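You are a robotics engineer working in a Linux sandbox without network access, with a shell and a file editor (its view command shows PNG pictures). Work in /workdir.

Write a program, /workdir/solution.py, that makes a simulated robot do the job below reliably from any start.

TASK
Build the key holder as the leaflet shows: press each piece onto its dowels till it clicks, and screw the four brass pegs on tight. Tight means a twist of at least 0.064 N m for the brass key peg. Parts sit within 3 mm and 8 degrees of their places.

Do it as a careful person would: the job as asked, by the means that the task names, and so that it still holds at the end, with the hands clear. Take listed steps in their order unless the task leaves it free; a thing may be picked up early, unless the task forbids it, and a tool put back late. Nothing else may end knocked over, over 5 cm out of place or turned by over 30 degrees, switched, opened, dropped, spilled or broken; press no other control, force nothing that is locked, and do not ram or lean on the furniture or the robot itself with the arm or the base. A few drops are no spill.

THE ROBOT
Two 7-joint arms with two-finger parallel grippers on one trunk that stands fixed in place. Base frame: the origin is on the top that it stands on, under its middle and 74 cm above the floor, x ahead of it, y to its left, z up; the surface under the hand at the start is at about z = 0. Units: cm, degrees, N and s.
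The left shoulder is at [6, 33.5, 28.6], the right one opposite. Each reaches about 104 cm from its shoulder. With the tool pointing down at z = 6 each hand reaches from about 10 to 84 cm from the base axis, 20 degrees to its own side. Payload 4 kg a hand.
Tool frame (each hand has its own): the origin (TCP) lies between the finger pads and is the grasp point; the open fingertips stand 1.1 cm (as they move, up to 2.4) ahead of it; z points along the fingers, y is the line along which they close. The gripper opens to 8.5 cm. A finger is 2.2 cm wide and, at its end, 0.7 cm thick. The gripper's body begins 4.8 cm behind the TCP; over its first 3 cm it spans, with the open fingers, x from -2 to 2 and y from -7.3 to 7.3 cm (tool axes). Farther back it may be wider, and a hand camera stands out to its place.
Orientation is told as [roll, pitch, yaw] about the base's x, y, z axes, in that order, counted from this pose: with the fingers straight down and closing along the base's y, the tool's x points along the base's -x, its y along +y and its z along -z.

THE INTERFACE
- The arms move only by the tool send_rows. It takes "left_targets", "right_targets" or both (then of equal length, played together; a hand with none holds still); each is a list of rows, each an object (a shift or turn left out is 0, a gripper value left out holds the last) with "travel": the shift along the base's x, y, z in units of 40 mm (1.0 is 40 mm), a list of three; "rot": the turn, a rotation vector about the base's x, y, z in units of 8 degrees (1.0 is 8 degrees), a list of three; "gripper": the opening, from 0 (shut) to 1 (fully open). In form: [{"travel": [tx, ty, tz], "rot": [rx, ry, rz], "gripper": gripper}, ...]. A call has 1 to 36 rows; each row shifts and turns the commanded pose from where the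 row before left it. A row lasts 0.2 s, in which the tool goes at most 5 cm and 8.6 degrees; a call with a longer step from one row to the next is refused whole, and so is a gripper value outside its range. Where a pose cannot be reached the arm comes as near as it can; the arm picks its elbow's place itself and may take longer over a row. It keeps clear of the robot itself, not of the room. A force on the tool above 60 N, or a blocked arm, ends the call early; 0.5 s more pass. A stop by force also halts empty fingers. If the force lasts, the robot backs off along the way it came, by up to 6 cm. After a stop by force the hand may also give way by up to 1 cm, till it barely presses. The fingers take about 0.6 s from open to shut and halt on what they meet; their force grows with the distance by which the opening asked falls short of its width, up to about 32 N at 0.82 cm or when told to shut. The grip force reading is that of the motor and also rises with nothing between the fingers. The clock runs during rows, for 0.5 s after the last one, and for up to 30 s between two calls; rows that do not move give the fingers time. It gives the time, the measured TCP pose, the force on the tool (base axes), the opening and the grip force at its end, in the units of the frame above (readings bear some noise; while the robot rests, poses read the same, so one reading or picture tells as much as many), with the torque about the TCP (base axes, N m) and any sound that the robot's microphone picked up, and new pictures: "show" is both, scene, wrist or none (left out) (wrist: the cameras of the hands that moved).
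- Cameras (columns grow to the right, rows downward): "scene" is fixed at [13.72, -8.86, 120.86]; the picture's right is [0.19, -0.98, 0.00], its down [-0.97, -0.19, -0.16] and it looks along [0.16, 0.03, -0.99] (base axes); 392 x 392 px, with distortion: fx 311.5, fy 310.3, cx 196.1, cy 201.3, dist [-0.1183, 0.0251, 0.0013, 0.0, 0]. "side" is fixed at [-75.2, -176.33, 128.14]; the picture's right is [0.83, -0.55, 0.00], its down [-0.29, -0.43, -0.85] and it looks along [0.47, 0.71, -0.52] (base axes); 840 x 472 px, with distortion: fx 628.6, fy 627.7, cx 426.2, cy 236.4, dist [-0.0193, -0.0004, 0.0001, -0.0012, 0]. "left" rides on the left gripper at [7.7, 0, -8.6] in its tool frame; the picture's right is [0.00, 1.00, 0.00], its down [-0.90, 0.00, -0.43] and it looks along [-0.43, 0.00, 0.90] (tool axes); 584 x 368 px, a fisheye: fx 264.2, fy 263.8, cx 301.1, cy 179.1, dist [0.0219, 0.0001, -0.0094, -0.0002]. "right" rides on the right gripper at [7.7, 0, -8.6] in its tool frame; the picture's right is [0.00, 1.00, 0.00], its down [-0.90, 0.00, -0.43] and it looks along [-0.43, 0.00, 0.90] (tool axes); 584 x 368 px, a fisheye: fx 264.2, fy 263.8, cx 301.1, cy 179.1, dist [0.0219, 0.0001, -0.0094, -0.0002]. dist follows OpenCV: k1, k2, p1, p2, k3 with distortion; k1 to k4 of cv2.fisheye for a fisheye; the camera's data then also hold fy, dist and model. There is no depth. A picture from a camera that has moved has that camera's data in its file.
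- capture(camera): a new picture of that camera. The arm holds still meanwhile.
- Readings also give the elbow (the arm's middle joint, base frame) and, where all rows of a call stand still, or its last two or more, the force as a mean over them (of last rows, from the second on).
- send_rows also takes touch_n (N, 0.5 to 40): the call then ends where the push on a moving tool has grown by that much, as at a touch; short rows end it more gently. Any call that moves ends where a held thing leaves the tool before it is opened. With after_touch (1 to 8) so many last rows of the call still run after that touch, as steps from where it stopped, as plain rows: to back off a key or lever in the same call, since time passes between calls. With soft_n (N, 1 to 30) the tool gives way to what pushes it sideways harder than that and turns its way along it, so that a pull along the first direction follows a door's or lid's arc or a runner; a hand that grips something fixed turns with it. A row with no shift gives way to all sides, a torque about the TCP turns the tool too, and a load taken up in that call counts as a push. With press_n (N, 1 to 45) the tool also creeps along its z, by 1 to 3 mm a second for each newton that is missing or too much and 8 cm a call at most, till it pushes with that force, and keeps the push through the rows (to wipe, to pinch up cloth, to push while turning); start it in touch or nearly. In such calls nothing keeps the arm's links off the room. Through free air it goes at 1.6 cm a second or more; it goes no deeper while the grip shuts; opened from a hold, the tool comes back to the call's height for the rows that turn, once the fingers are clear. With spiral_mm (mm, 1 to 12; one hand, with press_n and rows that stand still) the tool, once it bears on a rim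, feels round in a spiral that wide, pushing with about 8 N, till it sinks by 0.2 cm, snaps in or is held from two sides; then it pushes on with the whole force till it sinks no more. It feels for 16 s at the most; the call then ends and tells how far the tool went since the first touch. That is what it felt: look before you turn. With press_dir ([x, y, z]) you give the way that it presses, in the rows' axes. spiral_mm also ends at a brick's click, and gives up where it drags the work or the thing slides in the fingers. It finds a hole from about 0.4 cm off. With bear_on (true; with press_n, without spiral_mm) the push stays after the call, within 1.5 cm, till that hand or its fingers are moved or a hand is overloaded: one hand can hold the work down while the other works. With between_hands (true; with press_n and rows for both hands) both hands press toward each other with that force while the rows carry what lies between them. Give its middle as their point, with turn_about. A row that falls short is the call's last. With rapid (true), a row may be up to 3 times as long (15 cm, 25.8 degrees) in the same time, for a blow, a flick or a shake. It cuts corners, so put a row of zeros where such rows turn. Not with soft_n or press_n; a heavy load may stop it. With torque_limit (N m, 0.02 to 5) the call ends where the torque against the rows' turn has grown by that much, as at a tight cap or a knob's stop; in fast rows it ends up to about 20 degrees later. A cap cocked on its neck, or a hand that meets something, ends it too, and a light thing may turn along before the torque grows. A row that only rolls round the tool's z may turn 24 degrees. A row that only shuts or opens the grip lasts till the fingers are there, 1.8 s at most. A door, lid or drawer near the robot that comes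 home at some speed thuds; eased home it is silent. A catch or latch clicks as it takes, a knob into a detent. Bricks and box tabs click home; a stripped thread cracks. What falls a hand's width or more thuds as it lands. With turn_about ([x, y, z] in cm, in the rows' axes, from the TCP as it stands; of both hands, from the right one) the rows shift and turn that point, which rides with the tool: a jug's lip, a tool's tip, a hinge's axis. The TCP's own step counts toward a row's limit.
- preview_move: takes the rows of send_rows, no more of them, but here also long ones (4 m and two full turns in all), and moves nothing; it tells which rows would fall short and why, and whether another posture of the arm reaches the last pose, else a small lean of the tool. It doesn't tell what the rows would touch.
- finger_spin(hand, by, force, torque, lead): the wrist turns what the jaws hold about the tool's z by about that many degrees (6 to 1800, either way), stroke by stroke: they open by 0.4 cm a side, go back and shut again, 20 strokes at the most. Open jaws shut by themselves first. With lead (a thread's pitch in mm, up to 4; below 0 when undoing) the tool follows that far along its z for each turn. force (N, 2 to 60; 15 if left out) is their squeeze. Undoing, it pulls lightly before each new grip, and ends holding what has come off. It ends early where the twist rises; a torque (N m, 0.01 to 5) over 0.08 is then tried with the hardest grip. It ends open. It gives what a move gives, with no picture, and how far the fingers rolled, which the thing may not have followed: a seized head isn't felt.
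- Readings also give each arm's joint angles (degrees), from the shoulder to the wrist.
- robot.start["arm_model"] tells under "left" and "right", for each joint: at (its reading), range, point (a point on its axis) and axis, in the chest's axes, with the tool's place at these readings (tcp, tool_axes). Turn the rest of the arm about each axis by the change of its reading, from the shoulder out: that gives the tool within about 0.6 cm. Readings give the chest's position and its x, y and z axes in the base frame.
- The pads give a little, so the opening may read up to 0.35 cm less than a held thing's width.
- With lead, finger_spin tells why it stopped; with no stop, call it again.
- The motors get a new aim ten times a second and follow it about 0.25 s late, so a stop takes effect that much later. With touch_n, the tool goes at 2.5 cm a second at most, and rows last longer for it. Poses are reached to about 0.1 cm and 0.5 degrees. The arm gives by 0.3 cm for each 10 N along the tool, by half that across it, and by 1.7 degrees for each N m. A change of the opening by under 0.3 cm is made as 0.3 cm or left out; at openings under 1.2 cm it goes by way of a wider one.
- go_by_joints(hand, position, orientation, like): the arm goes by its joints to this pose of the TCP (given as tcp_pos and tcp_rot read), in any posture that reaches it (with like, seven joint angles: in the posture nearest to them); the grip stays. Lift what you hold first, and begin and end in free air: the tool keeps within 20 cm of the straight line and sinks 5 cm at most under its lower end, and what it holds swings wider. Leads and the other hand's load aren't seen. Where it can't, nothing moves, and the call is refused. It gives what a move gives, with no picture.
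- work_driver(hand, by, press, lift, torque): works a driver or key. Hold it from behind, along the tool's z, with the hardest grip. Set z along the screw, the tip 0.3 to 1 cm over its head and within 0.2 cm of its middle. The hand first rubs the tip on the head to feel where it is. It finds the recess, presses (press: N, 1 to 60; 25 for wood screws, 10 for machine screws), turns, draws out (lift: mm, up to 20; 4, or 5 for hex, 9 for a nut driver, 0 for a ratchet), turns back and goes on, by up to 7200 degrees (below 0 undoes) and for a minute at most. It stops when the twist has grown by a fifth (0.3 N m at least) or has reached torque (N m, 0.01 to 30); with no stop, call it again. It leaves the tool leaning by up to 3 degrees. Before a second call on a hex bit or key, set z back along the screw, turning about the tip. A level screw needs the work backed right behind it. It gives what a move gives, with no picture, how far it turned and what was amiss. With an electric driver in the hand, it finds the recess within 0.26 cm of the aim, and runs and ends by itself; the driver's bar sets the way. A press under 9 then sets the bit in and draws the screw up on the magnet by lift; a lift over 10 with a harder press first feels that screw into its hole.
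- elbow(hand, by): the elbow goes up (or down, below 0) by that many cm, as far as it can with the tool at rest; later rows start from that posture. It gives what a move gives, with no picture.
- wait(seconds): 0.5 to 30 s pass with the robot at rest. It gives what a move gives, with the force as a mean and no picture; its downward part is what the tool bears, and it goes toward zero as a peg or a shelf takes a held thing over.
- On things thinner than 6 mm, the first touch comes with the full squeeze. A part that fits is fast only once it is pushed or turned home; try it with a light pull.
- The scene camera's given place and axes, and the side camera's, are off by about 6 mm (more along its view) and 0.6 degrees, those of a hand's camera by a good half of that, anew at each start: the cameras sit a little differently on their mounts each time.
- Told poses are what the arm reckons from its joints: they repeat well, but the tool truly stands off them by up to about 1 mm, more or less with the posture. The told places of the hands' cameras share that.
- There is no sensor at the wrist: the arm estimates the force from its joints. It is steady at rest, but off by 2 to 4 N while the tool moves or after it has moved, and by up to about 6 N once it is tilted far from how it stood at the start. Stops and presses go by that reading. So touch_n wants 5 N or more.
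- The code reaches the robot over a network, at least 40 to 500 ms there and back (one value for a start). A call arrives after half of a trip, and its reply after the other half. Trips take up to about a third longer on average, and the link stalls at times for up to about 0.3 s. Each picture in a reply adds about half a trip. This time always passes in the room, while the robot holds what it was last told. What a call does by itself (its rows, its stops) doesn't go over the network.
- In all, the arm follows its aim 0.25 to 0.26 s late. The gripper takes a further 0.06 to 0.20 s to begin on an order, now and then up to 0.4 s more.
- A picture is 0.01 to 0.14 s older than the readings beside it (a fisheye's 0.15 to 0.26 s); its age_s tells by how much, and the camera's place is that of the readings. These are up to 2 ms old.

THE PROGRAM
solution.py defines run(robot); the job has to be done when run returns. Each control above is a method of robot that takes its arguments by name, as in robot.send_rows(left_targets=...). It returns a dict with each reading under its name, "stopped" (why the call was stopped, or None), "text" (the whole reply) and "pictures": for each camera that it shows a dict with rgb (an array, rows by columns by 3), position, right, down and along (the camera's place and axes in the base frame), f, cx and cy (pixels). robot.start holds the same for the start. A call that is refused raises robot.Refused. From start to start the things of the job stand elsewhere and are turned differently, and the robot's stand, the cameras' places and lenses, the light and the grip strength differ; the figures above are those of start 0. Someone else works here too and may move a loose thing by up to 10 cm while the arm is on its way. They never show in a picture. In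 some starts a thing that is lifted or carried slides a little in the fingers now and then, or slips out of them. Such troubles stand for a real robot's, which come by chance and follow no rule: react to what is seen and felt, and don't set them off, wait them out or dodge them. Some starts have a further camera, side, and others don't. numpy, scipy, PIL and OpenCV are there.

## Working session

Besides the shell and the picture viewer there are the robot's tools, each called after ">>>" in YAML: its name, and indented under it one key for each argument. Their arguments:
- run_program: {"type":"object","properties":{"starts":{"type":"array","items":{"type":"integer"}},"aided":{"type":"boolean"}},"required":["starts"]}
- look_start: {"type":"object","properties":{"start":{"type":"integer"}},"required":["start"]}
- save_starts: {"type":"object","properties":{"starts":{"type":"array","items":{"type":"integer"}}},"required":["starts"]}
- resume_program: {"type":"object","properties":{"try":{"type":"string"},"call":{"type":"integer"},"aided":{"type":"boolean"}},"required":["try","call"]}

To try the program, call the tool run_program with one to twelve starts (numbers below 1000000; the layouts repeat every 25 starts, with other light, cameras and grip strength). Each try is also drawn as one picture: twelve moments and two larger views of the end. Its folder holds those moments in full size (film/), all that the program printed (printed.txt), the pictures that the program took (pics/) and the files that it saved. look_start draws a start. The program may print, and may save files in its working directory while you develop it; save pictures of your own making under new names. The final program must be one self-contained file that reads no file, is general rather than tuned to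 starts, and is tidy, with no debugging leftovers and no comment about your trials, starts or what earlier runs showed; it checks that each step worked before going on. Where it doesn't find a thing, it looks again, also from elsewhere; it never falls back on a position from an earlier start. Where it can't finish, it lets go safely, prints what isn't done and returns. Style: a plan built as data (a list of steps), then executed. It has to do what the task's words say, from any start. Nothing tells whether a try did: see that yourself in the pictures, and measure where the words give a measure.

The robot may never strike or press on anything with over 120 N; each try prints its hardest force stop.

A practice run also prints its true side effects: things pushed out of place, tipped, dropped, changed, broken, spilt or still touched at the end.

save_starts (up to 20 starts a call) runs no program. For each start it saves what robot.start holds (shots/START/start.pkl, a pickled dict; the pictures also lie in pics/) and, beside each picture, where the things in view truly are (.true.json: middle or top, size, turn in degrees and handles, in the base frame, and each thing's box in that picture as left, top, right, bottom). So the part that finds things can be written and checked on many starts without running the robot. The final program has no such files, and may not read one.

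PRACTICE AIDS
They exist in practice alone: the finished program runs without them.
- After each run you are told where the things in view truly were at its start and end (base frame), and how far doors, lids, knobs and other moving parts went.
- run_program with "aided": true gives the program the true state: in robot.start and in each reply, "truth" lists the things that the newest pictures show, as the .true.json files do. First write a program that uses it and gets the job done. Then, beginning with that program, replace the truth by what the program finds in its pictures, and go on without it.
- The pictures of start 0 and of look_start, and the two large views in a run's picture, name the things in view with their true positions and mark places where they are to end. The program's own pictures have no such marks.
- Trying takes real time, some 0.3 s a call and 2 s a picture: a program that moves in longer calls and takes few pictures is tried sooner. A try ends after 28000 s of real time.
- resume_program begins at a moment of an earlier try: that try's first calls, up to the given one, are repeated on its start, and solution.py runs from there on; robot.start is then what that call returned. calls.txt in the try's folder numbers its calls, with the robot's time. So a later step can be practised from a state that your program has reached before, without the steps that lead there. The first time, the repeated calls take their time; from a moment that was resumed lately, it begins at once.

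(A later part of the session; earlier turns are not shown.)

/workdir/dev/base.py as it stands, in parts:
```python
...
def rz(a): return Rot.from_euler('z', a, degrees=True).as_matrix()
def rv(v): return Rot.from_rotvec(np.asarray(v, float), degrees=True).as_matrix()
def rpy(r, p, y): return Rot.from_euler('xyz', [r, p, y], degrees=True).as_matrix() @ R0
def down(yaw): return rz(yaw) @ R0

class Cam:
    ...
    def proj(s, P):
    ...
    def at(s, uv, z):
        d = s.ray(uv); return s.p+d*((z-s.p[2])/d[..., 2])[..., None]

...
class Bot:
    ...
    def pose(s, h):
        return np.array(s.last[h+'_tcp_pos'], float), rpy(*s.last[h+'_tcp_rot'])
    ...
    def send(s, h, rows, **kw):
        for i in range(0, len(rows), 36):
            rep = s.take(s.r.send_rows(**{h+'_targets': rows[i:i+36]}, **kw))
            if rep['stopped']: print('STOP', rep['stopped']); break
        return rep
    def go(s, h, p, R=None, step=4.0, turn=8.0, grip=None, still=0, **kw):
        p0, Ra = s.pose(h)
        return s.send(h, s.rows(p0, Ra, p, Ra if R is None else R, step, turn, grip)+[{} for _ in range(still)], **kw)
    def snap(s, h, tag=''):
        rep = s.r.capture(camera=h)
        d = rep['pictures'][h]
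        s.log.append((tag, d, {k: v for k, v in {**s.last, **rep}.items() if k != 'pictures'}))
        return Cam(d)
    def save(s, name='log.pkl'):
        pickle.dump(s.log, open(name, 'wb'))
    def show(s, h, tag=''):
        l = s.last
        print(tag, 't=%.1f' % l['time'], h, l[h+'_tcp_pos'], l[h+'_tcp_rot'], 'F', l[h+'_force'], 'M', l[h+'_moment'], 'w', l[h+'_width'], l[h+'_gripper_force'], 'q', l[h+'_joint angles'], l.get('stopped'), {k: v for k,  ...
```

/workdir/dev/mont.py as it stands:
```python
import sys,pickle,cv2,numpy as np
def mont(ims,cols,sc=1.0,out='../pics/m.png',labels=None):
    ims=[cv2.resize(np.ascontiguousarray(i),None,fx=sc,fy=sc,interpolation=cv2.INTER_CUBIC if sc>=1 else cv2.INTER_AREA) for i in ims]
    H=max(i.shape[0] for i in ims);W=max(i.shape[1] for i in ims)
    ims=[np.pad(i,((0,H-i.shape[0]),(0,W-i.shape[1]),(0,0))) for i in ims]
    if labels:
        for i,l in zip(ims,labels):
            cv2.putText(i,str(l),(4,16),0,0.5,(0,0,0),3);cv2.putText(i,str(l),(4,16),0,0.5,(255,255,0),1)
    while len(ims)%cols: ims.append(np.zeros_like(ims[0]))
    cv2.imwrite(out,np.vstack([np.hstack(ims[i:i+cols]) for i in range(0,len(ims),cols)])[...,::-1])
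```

```bash
cd /workdir/dev; cat > t3.py <<'E'
from base import *
from mont import mont
from scipy.optimize import least_squares
np.set_printoptions(precision=3,suppress=True,linewidth=150)
L=pickle.load(open('../runs/005_start0/log.pkl','rb'))
P0=np.array([[25.81,-13.01],[25.84,5.02],[27.32,-4.21],[28.19,-12.39],[28.53,1.99],[28.54,5.6],[30.32,-4.21],[32.21,-4.2],[31.83,3.],[31.82,4.59],[33.38,-12.42],[35.01,0.38],[35.03,5.98],[35.8,-4.2],[37.02,0.77],[37.13,5.79],[38.4,0.77],[39.37,-13.52],[39.37,-11.31],[39.59,-5.44],[40.29,5.7],[44.84,-13.76]])
def blobs(c):
    im=c.rgb.astype(np.float32); g=im[...,0]+im[...,1]
    bg=cv2.morphologyEx(g,cv2.MORPH_CLOSE,cv2.getStructuringElement(cv2.MORPH_ELLIPSE,(23,23)))
    r=g/np.maximum(bg,1)
    m=((r<0.6)&(bg>200)).astype(np.uint8)
    n,lab,st,ce=cv2.connectedComponentsWithStats(m)
    out=[]
    for i in range(1,n):
        if 8<st[i,4]<300 and st[i,4]>0.5*st[i,2]*st[i,3]:
            mm=cv2.dilate((lab==i).astype(np.uint8),np.ones((3,3)))>0
            ys,xs=np.nonzero(mm); w=np.clip((0.72-r[mm])/0.24,0,1)
            out.append([(xs*w).sum()/w.sum(),(ys*w).sum()/w.sum()])
    return np.array(out)
C=[l for l in L if l[0]=='cal']
cams=[Cam(l[1]) for l in C]
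obs=[]
for i,c in enumerate(cams):
    b=blobs(c); Q=c.at(b,1.2)
    best=None
    for dx in np.arange(-1.2,1.3,0.2):
      for dy in np.arange(-1.2,1.3,0.2):
        d=np.linalg.norm(P0[None]+[dx,dy]-Q[:,None,:2],axis=2).min(0); s=np.minimum(d,0.5).sum()
        if best is None or s<best[0]: best=(s,dx,dy)
    for j,p in enumerate(P0):
        d=np.linalg.norm(Q[:,:2]-p-best[1:],axis=1)
        if d.min()<0.5: obs.append((i,j,b[d.argmin()]))
I=np.array([o[0] for o in obs]);J=np.array([o[1] for o in obs]);U=np.array([o[2] for o in obs])
def run(usef,perview):
  def res(x):
    out=np.zeros((len(I),2)); P=np.c_[x[19:63].reshape(-1,2),np.full(22,x[0])]
    for i,c in enumerate(cams):
        k=x[1:10] if i<12 else x[10:19]
        e=Cam(c.d); e.R=c.R@rv(k[:3]); e.p=c.p+c.R@k[3:6]
        if perview: e.p=e.p+x[63+6*i:66+6*i]; e.R=rv(x[66+6*i:69+6*i])@e.R
        if usef: e.f=e.f*(1+k[6]/100); e.c=e.c+k[7:9]
        out[I==i]=e.proj(P[J[I==i]])-U[I==i]
    return np.r_[out.ravel(),x[1:19]*0.01,x[63:]*3]
  r=least_squares(res,np.r_[1.5,np.zeros(18),P0.ravel(),np.zeros(144 if perview else 0)],loss='soft_l1',f_scale=0.3)
  print('z',r.x[0],'\nR',r.x[1:10],'\nL',r.x[10:19],'med',np.median(abs(r.fun[:2*len(I)])),len(obs))
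  if perview: print(r.x[63:].reshape(-1,6))
  return r.x[19:63].reshape(-1,2)
run(0,0);run(1,0);Q=run(0,1);print(Q)
E
python3 t3.py
```

```text
z 1.5648271226410653 
R [-0.223 -0.258 -0.001 -0.045  0.004 -0.879  0.    -0.    -0.   ] 
L [ 0.134  0.339  0.538  0.204 -0.119 -0.191 -0.    -0.    -0.   ] med 0.2875058990276358 510
z 1.5657434542729485 
R [ 0.435  0.166 -0.119 -0.037 -0.022 -0.901 -0.08   1.866 -3.296] 
L [ 0.023  1.088  0.454  0.222 -0.127 -0.121 -0.514  3.436  0.305] med 0.285575663411862 510
z 1.5331784538687716 
R [ 0.054 -0.277 -0.143 -0.028  0.089 -0.735 -0.    -0.    -0.   ] 
L [ 0.084  0.268  0.311  0.263 -0.197  0.007  0.    -0.     0.   ] med 0.06313560997500645 510
[[-0.057  0.027 -0.024  0.022  0.043 -0.033]
 [-0.048  0.    -0.017  0.018  0.059 -0.025]
 [-0.025 -0.011 -0.015  0.002  0.007  0.018]
 [-0.096  0.04   0.024  0.004  0.048 -0.013]
 [-0.021 -0.005 -0.012  0.032  0.023  0.011]
 [-0.018 -0.001  0.001 -0.027  0.005  0.007]
 [-0.038 -0.025  0.016 -0.064  0.015 -0.003]
 [-0.051  0.01   0.005  0.017  0.03   0.003]
 [-0.026 -0.035  0.023 -0.015  0.016  0.002]
 [-0.037 -0.044 -0.018  0.002  0.029 -0.039]
 [-0.084 -0.047  0.028 -0.026  0.041 -0.007]
 [-0.036 -0.058  0.009 -0.03   0.037  0.058]
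 [ 0.028  0.028 -0.046  0.008 -0.001  0.011]
 [ 0.039  0.039 -0.017 -0.013  0.001  0.018]
 [ 0.042  0.029 -0.022  0.025 -0.003  0.039]
 [ 0.063  0.037 -0.027  0.003 -0.019 -0.009]
 [ 0.005  0.014  0.     0.005 -0.007 -0.   ]
 [ 0.03  -0.013  0.005  0.014 -0.016  0.01 ]
 [ 0.074  0.011  0.015  0.007 -0.019 -0.011]
 [ 0.025  0.002 -0.031  0.002  0.021 -0.   ]
 [ 0.068 -0.013  0.039  0.005 -0.042 -0.014]
 [ 0.098  0.008  0.022 -0.    -0.027 -0.024]
 [ 0.062 -0.009  0.045 -0.01  -0.023 -0.001]
 [ 0.011  0.008 -0.004  0.017  0.001 -0.009]]
[[ 25.586 -13.018]
 [ 25.573   4.961]
 [ 27.074  -4.235]
 [ 27.985 -12.402]
 [ 28.273   1.961]
 [ 28.268   5.554]
 [ 30.076  -4.232]
 [ 31.967  -4.224]
 [ 31.575   2.973]
 [ 31.564   4.552]
 [ 33.167 -12.411]
 [ 34.757   0.364]
 [ 34.76    5.948]
 [ 35.558  -4.215]
 [ 36.764   0.767]
 [ 36.857   5.76 ]
 [ 38.146   0.767]
 [ 39.159 -13.506]
 [ 39.154 -11.302]
 [ 39.357  -5.421]
 [ 40.018   5.697]
 [ 44.689 -13.723]]
```

```bash
cd /workdir/dev; cat > e3.py <<'E'
def wrap(a): return (a+180) % 360-180
def run(robot):
    b = Bot(robot)
    T = {}
    for t in robot.start['truth']:
        T.setdefault(t['name'].split()[-1], t)
    jobs = [('left', 'pot', 90), ('left', 'mortar', 90), ('left', 'pestle', 0), ('left', 'door', 0), ('left', 'ledge', 90), ('right', 'cheese', 0), ('right', 'sieve', 0), ('right', 'window', 0), ('right', 'jar', 0), ('left', 'stove', 90)]
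    if robot.start['left_tcp_pos'][1] > 20: jobs = [j for j in jobs if j[1] not in ('window', 'jar', 'stove')]
    else: jobs = [j for j in jobs if j[1] in ('window', 'jar', 'stove')]+[('right', 'roof', 103.5)]
    for h, nm, ang in jobs:
        o = 'right' if h == 'left' else 'left'; sg = 1 if h == 'left' else -1
        t = T[nm]; c = np.array(t['centre']); top = t['foot_top_z'][1]
        b.go(o, [38, -sg*30, 25], down(0))
        b.go(h, [c[0], c[1], 15], down(0))
        for yaw in (0, 60, 120, 180):
            R = down(sg*yaw); p = np.array([c[0], c[1], top+2.5])-R@np.array([6.0, 0, 0])
            if np.hypot(p[0]-6, p[1]-sg*33) < 24.5: continue
            b.go(h, p, R, still=3); b.snap(h, nm); b.log[-1][2]['thing'] = t
        yaw = sg*((sg*(t['yaw']+ang-90)+10) % 180-10)
        b.go(h, [c[0], c[1], 8], down(sg*90)); b.go(h, [c[0], c[1], 8], down(yaw), grip=6.0)
        b.go(h, [c[0], c[1], max(2.7, top+0.8)], still=2); b.snap(h, nm+'_pre')
        b.send(h, [{'gripper': 0}, {}, {}]); b.show(h, nm); b.snap(h, nm+'_grip')
        b.go(h, [c[0], c[1], 18]); b.go(h, [42, sg*20, 25], down(0))
        b.go(h, [42, sg*3, 25], rpy(-sg*80, 0, 0))
        b.go(o, [48, -sg*20, 25], rpy(sg*80, 0, 0))
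        b.go(o, [48, -sg*4, 25], rpy(sg*80, 0, 0), still=2); b.snap(o, nm+'_under')
        b.go(o, [48, -sg*20, 25]); b.go(h, [42, sg*20, 25], down(0))
        b.go(h, [c[0], c[1], 15], down(yaw)); b.go(h, [c[0], c[1], max(2.7, top+0.8)+0.05], step=2)
        b.send(h, [{'gripper': 0.7}, {}]); b.go(h, [c[0], c[1], 18]); b.go(h, [c[0], c[1], 18], down(0), grip=8.5)
    b.save()
E
cat base.py e3.py > ../solution.py
```

```text
(no output)
```

>>> run_program:
  starts: [4,2]
  aided: true

```text
start 4: the program ran to its end; ended at 343 s after 203 calls; force stops 0; side effects: none; picture: runs/006_start4/film.png
truly, at the start (base frame, cm): miniature ledge middle [37.0, 25.0, 1.6], turned -17.0 degrees; miniature roof middle [35.5, -14.0, 2.0], turned -14.0 degrees; miniature shelf middle [21.5, 35.7, 0.7], turned -12.0 degrees; miniature stove middle [21.3, 48.9, 1.1], turned 8.0 degrees; miniature pot middle [43.7, 36.9, 1.0], turned -140.0 degrees; miniature mortar middle [57.9, 33.4, 1.1], turned -161.0 degrees; miniature pestle middle [57.1, 40.8, 0.9], turned -92.0 degrees; miniature door middle [36.4, 45.6, 0.8], turned 149.0 degrees; miniature window middle [23.5, -34.4, 0.8], turned -47.0 degrees; miniature water jar middle [19.9, -26.0, 1.0], turned -30.0 degrees; miniature cheese middle [46.5, -39.7, 0.9], turned 118.0 degrees; miniature sieve middle [40.9, -37.6, 0.8], turned 2.0 degrees; brass key peg middle [21.6, -47.4, 1.0], turned -39.0 degrees; brass key peg middle [33.8, -44.0, 1.0], turned -127.0 degrees; brass key peg middle [27.5, -24.6, 1.0], turned -90.0 degrees; brass key peg middle [51.0, -44.1, 1.0], turned 1.0 degrees
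truly, at the end (base frame, cm): miniature ledge middle [37.1, 25.0, 1.6], turned -17.0 degrees; miniature roof middle [35.5, -14.0, 2.0], turned -14.0 degrees; miniature shelf middle [21.5, 35.7, 0.7], turned -12.0 degrees; miniature stove middle [21.3, 48.9, 1.1], turned 8.0 degrees; miniature pot middle [43.7, 36.8, 1.0], turned -140.0 degrees; miniature mortar middle [57.9, 33.3, 1.1], turned -162.0 degrees; miniature pestle middle [57.0, 40.7, 0.9], turned -92.0 degrees; miniature door middle [36.4, 45.6, 0.8], turned 149.0 degrees; miniature window middle [23.5, -34.4, 0.8], turned -47.0 degrees; miniature water jar middle [19.9, -26.0, 1.0], turned -30.0 degrees; miniature cheese middle [46.4, -39.7, 0.9], turned 118.0 degrees; miniature sieve middle [40.8, -37.4, 0.8], turned 2.0 degrees; brass key peg middle [21.6, -47.4, 1.0], turned -39.0 degrees; brass key peg middle [33.8, -44.0, 1.0], turned -127.0 degrees; brass key peg middle [27.5, -24.6, 1.0], turned -90.0 degrees; brass key peg middle [51.0, -44.1, 1.0], turned 1.0 degrees
pot t=21.8 left [43.65, 36.86, 2.8] [-0.1, -0.2, 40.0] F [-0.4, -0.5, -0.9] M [0.11, -0.11, -0.01] w 2.58 29.6 q [-40.4, 50.0, -51.9, 118.4, 60.7, 43.7, 89.0] None {}
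mortar t=67.9 left [57.93, 33.42, 3.0] [0.1, -0.2, 19.1] F [0.9, 0.8, -0.2] M [-0.01, 0.23, 0.15] w 4.41 30.0 q [-31.0, 63.4, -58.7, 89.5, 59.6, 62.6, 117.4] None {}
pestle t=113.5 left [57.13, 40.77, 2.73] [0.0, -0.3, -2.2] F [-0.6, -0.3, -1.1] M [0.04, -0.1, -0.04] w 1.52 29.1 q [-41.2, 66.9, -64.5, 90.1, 64.9, 66.4, 143.8] None {}
door t=162.4 left [36.36, 45.57, 2.68] [0.0, 0.3, 59.0] F [-1.1, 0.2, -1.7] M [-0.07, -0.35, -0.03] w 4.22 29.0 q [-61.1, 50.2, -56.7, 127.1, 67.7, 43.7, 77.1] None {}
ledge t=210.1 left [36.95, 24.92, 4.01] [0.1, -0.1, 163.3] F [1.7, 0.5, -0.5] M [-0.01, 0.18, -0.09] w 1.41 30.1 q [-3.2, 33.7, -23.6, 129.0, 34.0, 23.2, -31.8] None {}
cheese t=264.8 right [46.57, -39.7, 2.67] [0.1, 0.1, -151.9] F [-0.8, 0.2, 2.0] M [0.0, -0.03, 0.14] w 2.58 29.9 q [-31.1, 43.8, -31.6, 112.5, 39.5, 34.7, 1.2] None {}
sieve t=317.3 right [40.78, -37.63, 2.7] [0.1, -0.3, -88.1] F [-1.5, 1.4, 2.1] M [0.1, -0.12, -0.02] w 3.8 30.4 q [-43.0, 48.8, -52.6, 123.4, 63.8, 42.1, 37.8] None {}

start 2: the program ran to its end; ended at 202 s after 110 calls; force stops 0; side effects: none; picture: runs/006_start2/film.png
truly, at the start (base frame, cm): miniature ledge middle [45.4, 21.8, 1.6], turned -31.0 degrees; miniature roof middle [35.5, -19.0, 2.0], turned -14.0 degrees; miniature shelf middle [21.8, 38.6, 0.7], turned 121.0 degrees; miniature stove middle [36.5, 51.1, 1.1], turned 33.0 degrees; miniature pot middle [30.9, 38.7, 1.0], turned 16.0 degrees; miniature mortar middle [62.4, 37.5, 1.1], turned -68.0 degrees; miniature pestle middle [22.0, 17.6, 0.9], turned -129.0 degrees; miniature door middle [66.4, 24.9, 0.8], turned 97.0 degrees; miniature window middle [35.2, -37.2, 0.8], turned -61.0 degrees; miniature water jar middle [26.3, -38.0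, 1.0], turned -109.0 degrees; miniature cheese middle [44.6, -39.5, 0.9], turned 8.0 degrees; miniature sieve middle [27.8, -50.3, 0.8], turned -141.0 degrees; brass key peg middle [15.3, -34.2, 1.0], turned -140.0 degrees; brass key peg middle [47.4, -29.1, 1.0], turned -170.0 degrees; brass key peg middle [24.6, -29.2, 1.0], turned -176.0 degrees; brass key peg middle [32.4, -29.9, 1.0], turned -153.0 degrees
truly, at the end (base frame, cm): miniature ledge middle [45.4, 21.8, 1.6], turned -31.0 degrees; miniature roof middle [35.6, -18.9, 2.0], turned -14.0 degrees; miniature shelf middle [21.8, 38.6, 0.7], turned 121.0 degrees; miniature stove middle [36.6, 51.0, 1.1], turned 33.0 degrees; miniature pot middle [30.9, 38.7, 1.0], turned 16.0 degrees; miniature mortar middle [62.4, 37.5, 1.1], turned -68.0 degrees; miniature pestle middle [22.0, 17.6, 0.9], turned -129.0 degrees; miniature door middle [66.4, 24.9, 0.8], turned 97.0 degrees; miniature window middle [35.3, -37.1, 0.8], turned -61.0 degrees; miniature water jar middle [26.3, -38.0, 1.0], turned -109.0 degrees; miniature cheese middle [44.6, -39.5, 0.9], turned 8.0 degrees; miniature sieve middle [27.8, -50.3, 0.8], turned -141.0 degrees; brass key peg middle [15.3, -34.2, 1.0], turned -140.0 degrees; brass key peg middle [47.4, -29.1, 1.0], turned -170.0 degrees; brass key peg middle [24.6, -29.2, 1.0], turned -176.0 degrees; brass key peg middle [32.4, -29.9, 1.0], turned -153.0 degrees
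window t=21.6 right [35.12, -37.22, 2.68] [0.1, -0.3, -151.2] F [-0.7, 0.6, -1.4] M [-0.17, 0.06, 0.0] w 4.2 42.8 q [-24.5, 34.5, -21.8, 134.0, 43.0, 18.4, -6.5] None {}
jar t=73.2 right [26.38, -38.06, 8.02] [0.3, 0.2, -19.2] F [-1.2, -0.3, -0.6] M [0.03, 0.01, -0.09] w 0.0 26.5 q [-67.8, 50.5, -86.0, 145.0, 67.2, 56.2, 92.2] None {}
stove t=123.7 left [36.42, 51.1, 2.95] [0.3, -0.3, 32.9] F [-0.7, -0.5, 0.8] M [0.05, -0.17, 0.11] w 3.79 42.3 q [-73.9, 61.6, -70.8, 122.7, 74.1, 60.1, 107.4] None {}
roof t=177.7 right [35.47, -19.01, 4.77] [0.0, -0.3, -0.3] F [0.5, -0.5, 0.9] M [0.05, -0.07, 0.07] w 1.39 42.8 q [-18.7, 54.2, -68.8, 127.1, 69.4, 54.1, 84.8] None {}
```

```bash
cd /workdir; ls runs
```

```text
003_start0
004_start0
005_start0
006_start2
006_start4
```

```bash
cd /workdir/dev; python3 -c "
from base import *
from mont import *
L=pickle.load(open('../runs/006_start4/log.pkl','rb'))+pickle.load(open('../runs/006_start2/log.pkl','rb'))
U=[l for l in L if l[0].endswith('under')]
mont([l[1]['rgb'][:200,190:410] for l in U],6,1.3,labels=[l[0] for l in U])
U=[l for l in L if l[0].endswith('grip')]
mont([l[1]['rgb'][120:340,190:410] for l in U],6,1.3,'../pics/m2.png',labels=[l[0] for l in U])
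a=cv2.imread('../pics/m.png');b=cv2.imread('../pics/m2.png');cv2.imwrite('../pics/m.png',np.vstack([a,b]))
"
```

```text
(no output)
```

View /workdir/pics/m.png

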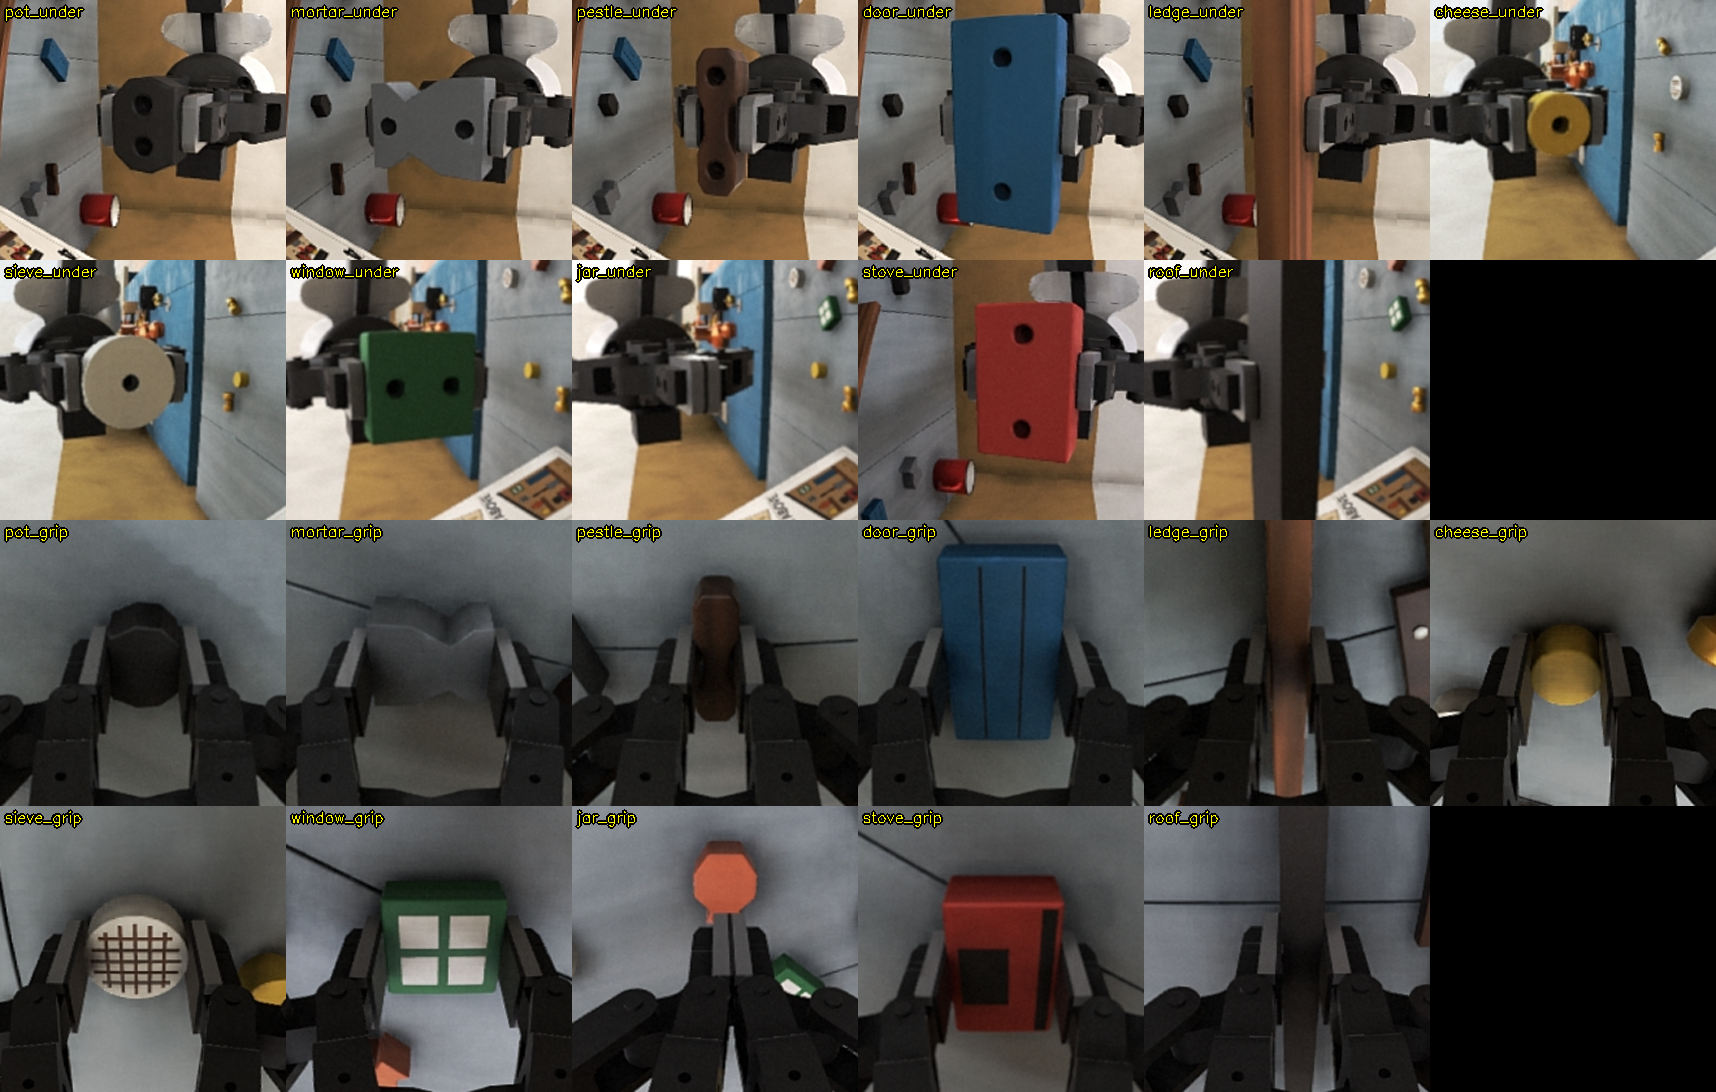

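```bash
cd /workdir/dev; cat > t4.py <<'E'
from base import *
from mont import *
L=pickle.load(open('../runs/006_start4/log.pkl','rb'))+pickle.load(open('../runs/006_start2/log.pkl','rb'))
ims=[];lb=[]
for nm in ('pot','mortar','pestle','jar'):
    V=[l for l in L if l[0]==nm][:4]
    V=(V*4)[:4]
    for l in V:
        t=l[2]['thing']; c=Cam(l[1]); s=np.arange(-3.5,3.5,1/60)+1/120
        A,B=np.meshgrid(s,-s); P=np.stack([A,B,0*A],-1)@rz(t['yaw']).T+[t['centre'][0],t['centre'][1],t['foot_top_z'][1]]
        uv=c.proj(P).astype(np.float32); im=cv2.remap(c.rgb,uv[...,0],uv[...,1],cv2.INTER_CUBIC)
        im=(255*np.clip(im/170.,0,1)**0.7).astype(np.uint8) if nm!='jar' else im
        for k in range(-3,4):
            for j in range(-3,4): cv2.circle(im,(210+60*k,210+60*j),1,(0,255,0),-1)
        ims.append(im);lb.append(nm)
mont(ims,4,1.0,labels=lb)
E
python3 t4.py
```

```text
(no output)
```

View /workdir/pics/m.png

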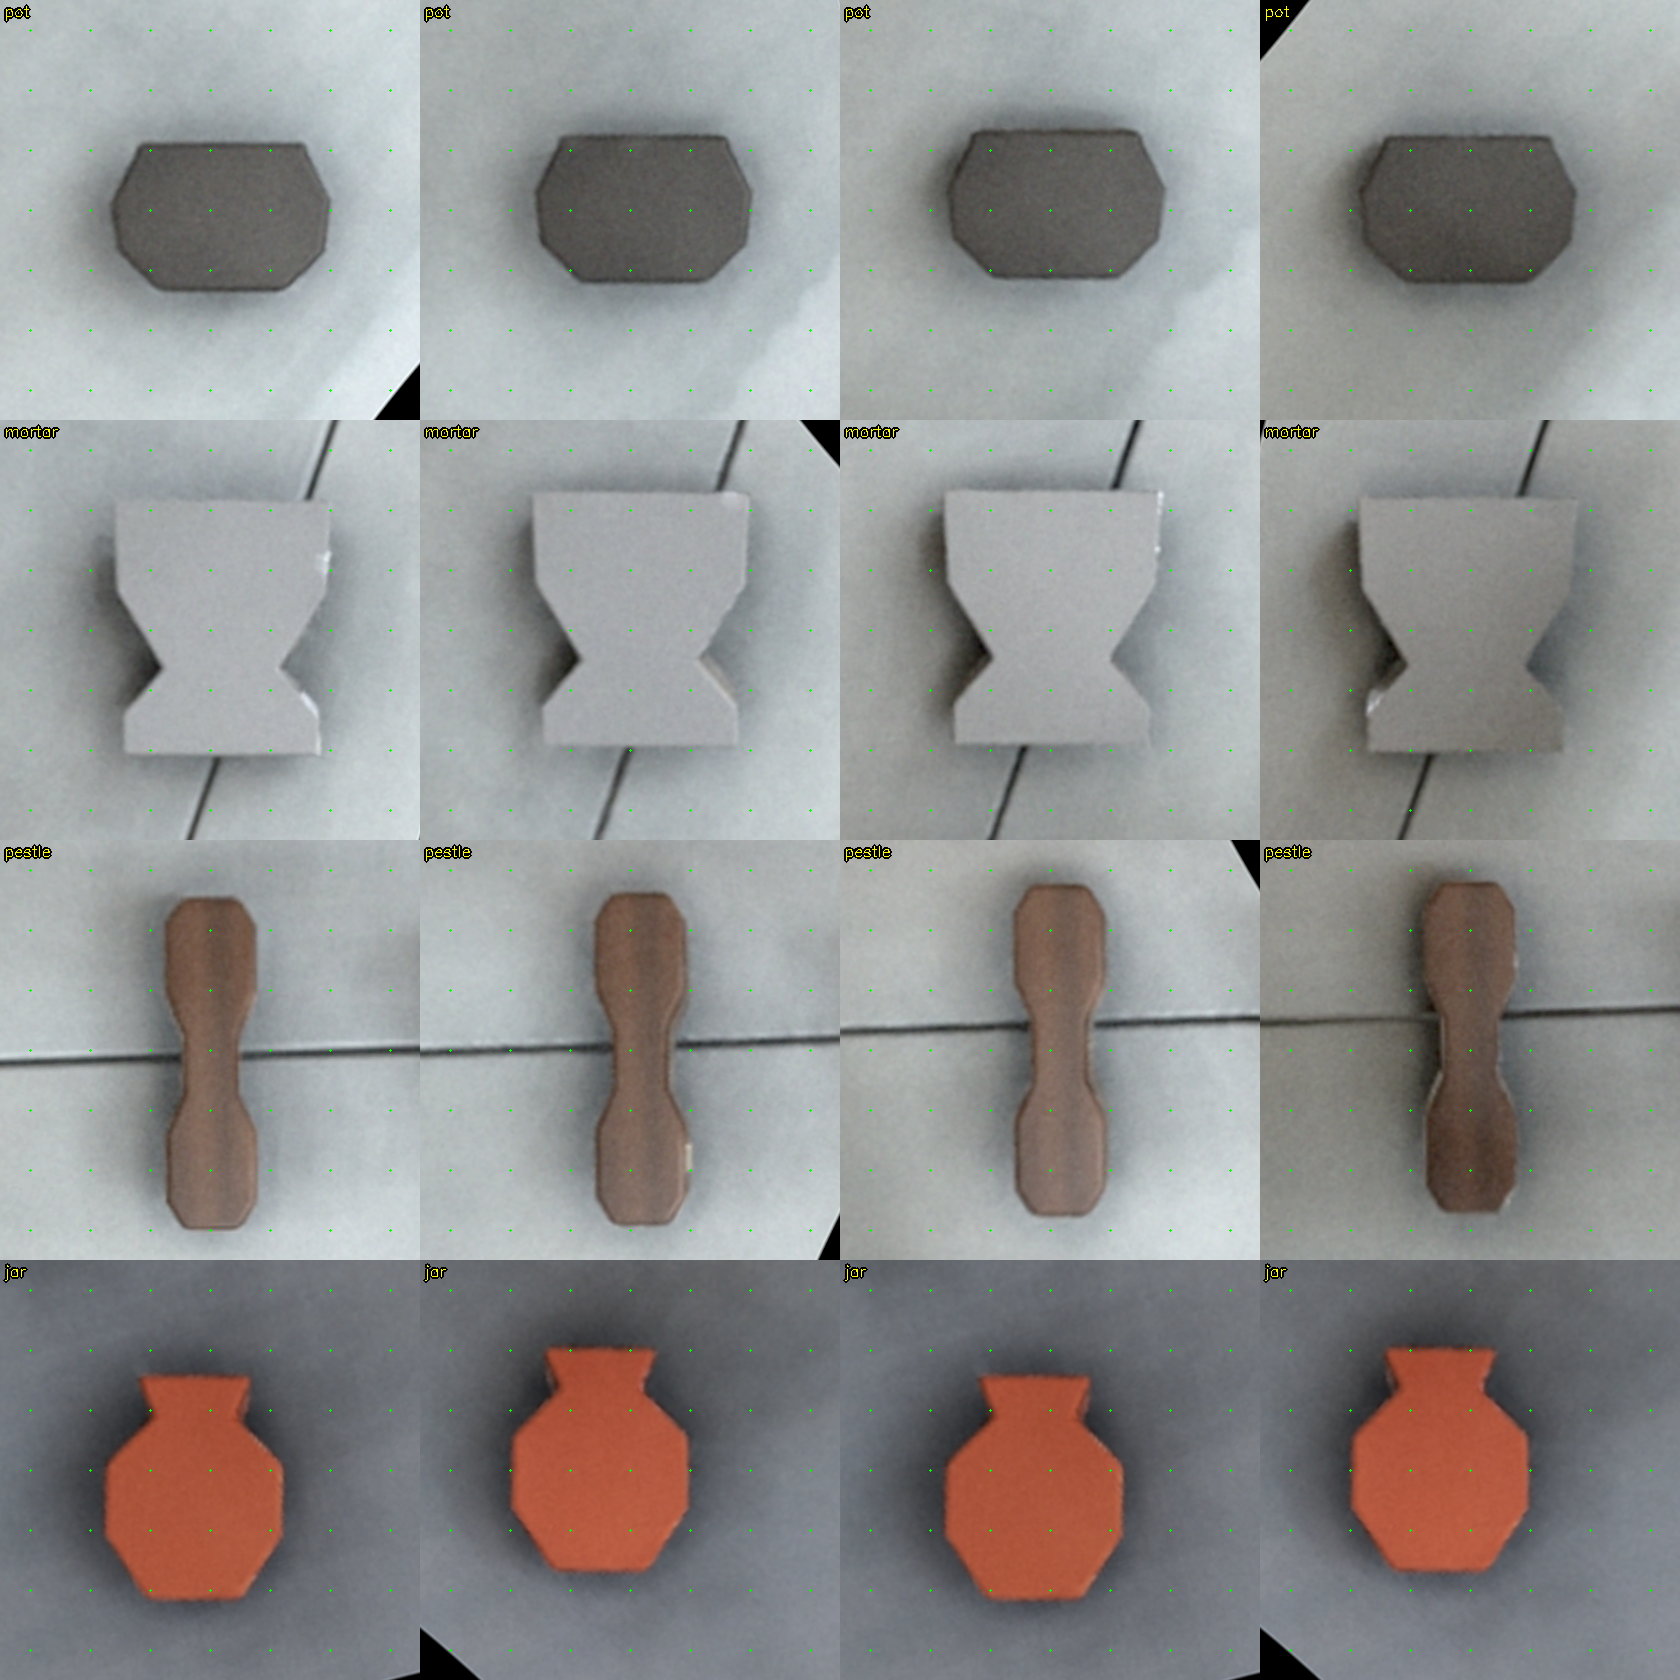

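```bash
cd /workdir/dev; cat > e4.py <<'E'
def extra(l):
    return [x for x in l['text'].split('\n') if not x.startswith(('left_', 'right_', 'chest', 'time', 'left joints', 'right joints'))]
def run(robot):
    b = Bot(robot)
    T = {}
    for t in robot.start['truth']:
        T.setdefault(t['name'].split()[-1], t)
    def sh(h, tag):
        l = b.last; print(tag, l[h+'_tcp_pos'], l[h+'_tcp_rot'], 'F', l[h+'_force'], l[h+'_width'], [x[:150] for x in extra(l)])
    jobs = [('right', 'window', 0, (8.4, 13.6), (0, 0)), ('left', 'door', 0, (8.4, 5.0), (0.15, 0)), ('right', 'sieve', 0, (1.4, 13.8), (0.25, 0)), ('left', 'stove', 0, (-7.8, 2.7), (0, 0)), ('right', 'roof', 103.5, (0, 16.8), (0, 0)), ('left', 'ledge', 90, (0, 0), (0, 0))]
    for h, nm, ang, ab, off in jobs:
        o = 'right' if h == 'left' else 'left'; sg = 1 if h == 'left' else -1
        t = T[nm]; c = np.array(t['centre']); top = t['foot_top_z'][1]
        b.go(o, [38, -sg*40, 25], down(0))
        yaw = sg*((sg*(t['yaw']+ang-90)+10) % 180-10)
        y2 = yaw+(-90-t['yaw']); y2 = sg*((sg*y2+30) % 360-30)
        if sg*y2 > 240: y2 -= sg*180; 
        b.go(h, [c[0], c[1], 15], down(yaw/2)); b.go(h, [c[0], c[1], 8], down(yaw), grip=7.0)
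        gz = max(2.9, top+1.5)
        b.go(h, [c[0], c[1], gz], still=2)
        b.send(h, [{'gripper': 0}, {}, {}]); sh(h, nm+' grip'); p0, R0_ = b.pose(h)
        b.go(h, [c[0], c[1], gz+6])
        tgt = np.array([25.58+ab[1]-sg*0.045+off[0], -4.03-ab[0]+off[1], gz+1.2])
        tgt[:2] += rz(y2-yaw)[:2, 0]*((p0-c)@rz(0)[:, 0])*0
        b.go(h, (np.array([c[0], c[1], gz+6])+tgt+[0, 0, 6])/2, down((yaw+y2)/2))
        b.go(h, tgt+[0, 0, 1.5], down(y2), still=2); b.go(h, tgt+[0, 0, 1.2], down(y2), still=2); sh(h, 'over %s' % tgt); b.snap(h, nm)
        b.go(h, tgt-[0, 0, 0.2], step=0.1, touch_n=6); sh(h, 'touch')
        for f in (8, 14, 20, 28, 40):
            b.send(h, [{}]*8, press_n=f); sh(h, 'press %d' % f)
            if 'click' in b.last['text']: break
        else:
            b.send(h, [{}]*8, press_n=30, spiral_mm=4); sh(h, 'spiral')
        print({k: v for k, v in b.last.items() if not k.startswith(('left', 'right', 'chest', 'truth', 'text'))})
        b.send(h, [{'gripper': (b.last[h+'_width']+0.8)/8.5}, {}]); p, R = b.pose(h)
        b.go(h, p+[0, 0, 8], still=2); b.snap(h, nm); b.go(h, [38, sg*25, 20], down(y2/2)); b.go(h, [38, sg*30, 20], down(0), grip=8.5)
    b.save()
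E
cat base.py e4.py > ../solution.py
```

```text
(no output)
```

>>> run_program:
  starts: [0]
  aided: true

```text
start 0: the program ran to its end; ended at 277 s after 132 calls; force stops 0; side effects: none; picture: runs/007_start0/film.png
truly, at the start (base frame, cm): miniature ledge middle [34.5, 15.8, 1.6], turned 18.0 degrees; miniature roof middle [35.5, -24.0, 2.0], turned -14.0 degrees; miniature shelf middle [56.2, 27.1, 0.7], turned 70.0 degrees; miniature stove middle [42.2, 26.1, 1.1], turned -71.0 degrees; miniature pot middle [16.2, 46.9, 1.0], turned 63.0 degrees; miniature mortar middle [19.3, 39.7, 1.1], turned 178.0 degrees; miniature pestle middle [25.0, 26.9, 0.9], turned -87.0 degrees; miniature door middle [46.0, 41.2, 0.8], turned 64.0 degrees; miniature window middle [29.5, -60.2, 0.8], turned -172.0 degrees; miniature water jar middle [59.4, -36.6, 1.0], turned 161.0 degrees; miniature cheese middle [17.6, -38.4, 0.9], turned 162.0 degrees; miniature sieve middle [46.3, -36.6, 0.8], turned -116.0 degrees; brass key peg middle [36.7, -39.7, 1.0], turned 125.0 degrees; brass key peg middle [45.0, -50.5, 1.0], turned 40.0 degrees; brass key peg middle [23.8, -33.5, 1.0], turned -179.0 degrees; brass key peg middle [31.4, -46.4, 1.0], turned -170.0 degrees
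truly, at the end (base frame, cm): miniature ledge middle [25.6, -4.1, 2.8], turned 90.0 degrees; miniature roof middle [43.1, -3.9, 3.2], turned -86.0 degrees; miniature shelf middle [56.2, 27.1, 0.7], turned 70.0 degrees; miniature stove middle [28.3, 3.7, 2.3], turned -90.0 degrees; miniature pot middle [16.2, 46.9, 1.0], turned 63.0 degrees; miniature mortar middle [19.3, 39.7, 1.1], turned 178.0 degrees; miniature pestle middle [25.0, 26.9, 0.9], turned -87.0 degrees; miniature door middle [30.6, -12.5, 2.0], turned -90.0 degrees; miniature window middle [41.6, -11.7, 2.4], turned -78.0 degrees; miniature water jar middle [59.4, -36.6, 1.0], turned 161.0 degrees; miniature cheese middle [17.6, -38.4, 0.9], turned 162.0 degrees; miniature sieve middle [39.7, -6.8, 2.5], turned -92.0 degrees; brass key peg middle [36.7, -39.7, 1.0], turned 125.0 degrees; brass key peg middle [45.0, -50.5, 1.0], turned 40.0 degrees; brass key peg middle [23.8, -33.5, 1.0], turned -179.0 degrees; brass key peg middle [31.4, -46.4, 1.0], turned -170.0 degrees
.7, 1.8, 2.8] 1.4 ["stopped in row 7 (right hand): the force on the tool changed by as much as was asked; the commanded pose now lies on the row's line, as far along as t"]
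press 8 [42.5, -4.0, 7.92] [0.5, -0.3, -76.3] F [0.1, 2.1, 7.2] 1.4 []
press 14 [42.46, -3.89, 7.71] [0.5, -0.1, -76.1] F [-0.4, 1.9, 13.0] 1.4 []
press 20 [42.65, -3.86, 7.61] [0.8, 0.2, -75.5] F [1.6, 1.1, 17.8] 1.44 []
press 28 [42.51, -4.02, 6.77] [0.3, 0.0, -76.2] F [-2.2, -2.7, 25.9] 1.4 []
press 40 [42.5, -3.86, 5.31] [0.2, 0.0, -76.1] F [-4.3, -3.5, 38.5] 1.4 []
STOP stopped in row 8 (right hand): it sank and bears again, or is held from two sides; the commanded pose is now the measured one
spiral [42.62, -4.0, 4.87] [4.5, 2.1, -74.0] F [-1.8, 0.6, 2.7] 1.4 ['the right tool went since the first touch: [0.1, -0.14, -0.43]', 'stopped in row 8 (right hand): it sank and bears again, or is held from two sides; the commanded pose is now the measured one']
{'stopped': 'stopped in row 8 (right hand): it sank and bears again, or is held from two sides; the commanded pose is now the measured one', 'time': 219.1, 'the right tool went since the first touch': [0.1, -0.14, -0.43], 'stopped in row 8 (right hand)': 'it sank and bears again, or is held from two sides; the commanded pose is now the measured one', 'pictures': {}}
ledge grip [34.56, 15.83, 4.74] [0.0, 0.1, 18.1] F [1.4, -0.6, 2.0] 1.4 []
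over [25.535 -4.03   5.9  ] [25.57, -4.01, 7.14] [0.1, 0.5, 89.8] F [-1.3, -1.8, 0.8] 1.4 []
STOP stopped in row 15 (left hand): the force on the tool changed by as much as was asked; the commanded pose now lies on the row's line, as far along as the tool got
touch [25.51, -3.98, 5.9] [0.1, 0.5, 90.0] F [0.4, -0.2, -0.7] 1.4 ['heard: snap', "stopped in row 15 (left hand): the force on the tool changed by as much as was asked; the commanded pose now lies on the row's line, as far along as t"]
press 8 [25.51, -3.98, 5.9] [0.0, 0.5, 90.0] F [-0.5, 1.9, 7.4] 1.4 []
press 14 [25.51, -3.99, 5.9] [0.0, 0.4, 90.0] F [-1.2, 3.1, 12.1] 1.4 []
press 20 [25.51, -3.99, 5.89] [-0.1, 0.3, 90.0] F [-1.9, 4.4, 18.9] 1.4 []
press 28 [25.52, -4.06, 5.65] [-0.1, 0.4, 90.0] F [-4.5, 4.1, 26.2] 1.4 []
press 40 [25.52, -4.26, 4.31] [-0.2, 0.3, 90.0] F [-5.6, 2.7, 39.4] 1.4 []
spiral [25.56, -4.32, 4.33] [-0.3, 0.2, 90.3] F [1.1, -1.2, 8.0] 1.4 ['the left tool went since the first touch: [0.05, -0.06, 0.03]']
{'stopped': None, 'time': 269.6, 'the left tool went since the first touch': [0.05, -0.06, 0.03], 'pictures': {}}
```

```bash
cd /workdir; grep -v ^STOP runs/007*/printed.txt | cut -c1-250 | head -30
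```

```text
window grip [29.51, -60.1, 3.11] [-0.2, -0.1, -81.8] F [0.2, 0.3, 1.3] 4.21 []
over [ 39.225 -12.43    4.3  ] [39.24, -12.43, 5.52] [-0.3, 0.2, 0.1] F [0.1, -0.3, 1.9] 4.21 []
touch [39.27, -12.37, 5.11] [-0.3, 0.2, 0.1] F [0.5, -0.3, 2.5] 4.21 ["stopped in row 9 (right hand): the force on the tool changed by as much as was asked; the commanded pose now lies on the row's line, as far along as t"]
press 8 [39.27, -12.37, 5.1] [-0.2, 0.2, 0.2] F [-0.7, -1.6, 9.6] 4.21 []
press 14 [39.28, -12.37, 5.1] [-0.2, 0.2, 0.2] F [-1.5, -0.8, 14.1] 4.21 []
press 20 [39.28, -12.36, 5.1] [-0.2, 0.1, 0.2] F [-1.1, -1.5, 20.9] 4.21 []
press 28 [39.38, -12.38, 4.99] [-0.2, 0.1, 0.2] F [-2.1, -2.6, 27.8] 4.21 []
press 40 [39.5, -12.34, 3.45] [0.0, -0.3, 0.1] F [-3.3, -3.7, 38.2] 4.21 []
spiral [39.25, -13.1, 3.52] [0.0, -0.5, 1.5] F [8.7, -1.8, 11.9] 4.21 ['the right tool went since the first touch: [-0.22, -0.74, 0.08]']
{'stopped': None, 'time': 46.3, 'the right tool went since the first touch': [-0.22, -0.74, 0.08], 'pictures': {}}
door grip [46.01, 41.2, 3.09] [0.0, -0.1, 153.7] F [-1.3, -0.3, 2.5] 4.21 []
over [ 30.685 -12.43    4.3  ] [30.68, -12.43, 5.55] [-0.1, 0.0, 0.2] F [-0.6, -1.1, -1.0] 4.21 []
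touch [30.69, -12.44, 5.1] [-0.1, 0.0, 0.2] F [0.0, -1.6, 2.4] 4.21 ["stopped in row 8 (left hand): the force on the tool changed by as much as was asked; the commanded pose now lies on the row's line, as far along as th"]
press 8 [30.69, -12.49, 5.1] [-0.2, -0.1, 0.2] F [-1.1, -1.1, 6.4] 4.21 []
press 14 [30.67, -12.49, 5.1] [-0.2, -0.1, 0.2] F [-1.9, 0.8, 12.4] 4.21 []
press 20 [30.67, -12.5, 5.1] [-0.1, -0.1, 0.2] F [-2.8, 2.7, 19.6] 4.21 []
press 28 [30.69, -12.54, 4.91] [-0.1, -0.2, 0.2] F [-3.3, 4.6, 28.0] 4.21 []
press 40 [30.69, -12.57, 4.89] [-0.2, -0.4, 0.2] F [-4.6, 7.4, 40.9] 4.21 []
spiral [30.48, -12.28, 4.03] [-2.2, -0.6, -0.5] F [-0.4, 1.2, 1.2] 4.21 ['the left tool went since the first touch: [-0.23, 0.28, -0.85]', 'heard: snap', 'stopped in row 8 (left hand): it sank and bears again, or is held from two sides; the commanded
{'stopped': 'stopped in row 8 (left hand): it sank and bears again, or is held from two sides; the commanded pose is now the measured one', 'time': 84.8, 'the left tool went since the first touch': [-0.23, 0.28, -0.85], 'heard': 'snap', 'stopped in r
sieve grip [46.3, -36.62, 3.16] [0.3, 0.0, -25.9] F [0.8, -0.3, 1.4] 3.78 []
over [39.675 -5.43   4.3  ] [39.7, -5.44, 5.59] [-0.1, 0.3, 0.3] F [0.8, -0.1, 0.6] 3.78 []
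touch [39.67, -5.48, 5.16] [-0.1, 0.4, 0.3] F [0.3, 0.3, 1.0] 3.78 ["stopped in row 7 (right hand): the force on the tool changed by as much as was asked; the commanded pose now lies on the row's line, as far along as t"]
press 8 [39.69, -5.47, 5.15] [-0.1, 0.4, 0.4] F [-0.6, -1.0, 7.5] 3.78 []
press 14 [39.8, -5.49, 5.11] [-0.1, 0.2, 0.3] F [-0.3, -1.8, 13.8] 3.78 []
press 20 [40.04, -5.46, 4.9] [-0.1, -0.3, -0.1] F [1.5, -3.3, 19.3] 3.78 []
press 28 [39.95, -5.45, 3.52] [0.0, -0.2, 0.0] F [1.3, -3.2, 24.5] 3.74 []
press 40 [39.95, -5.45, 3.52] [0.0, -0.2, 0.0] F [-1.4, -6.8, 40.4] 3.74 []
spiral [39.69, -5.74, 3.52] [0.0, -0.1, 1.0] F [3.8, -0.2, 7.9] 3.74 ['the right tool went since the first touch: [-0.26, -0.27, 0.0]']
{'stopped': None, 'time': 133.4, 'the right tool went since the first touch': [-0.26, -0.27, 0.0], 'pictures': {}}
```

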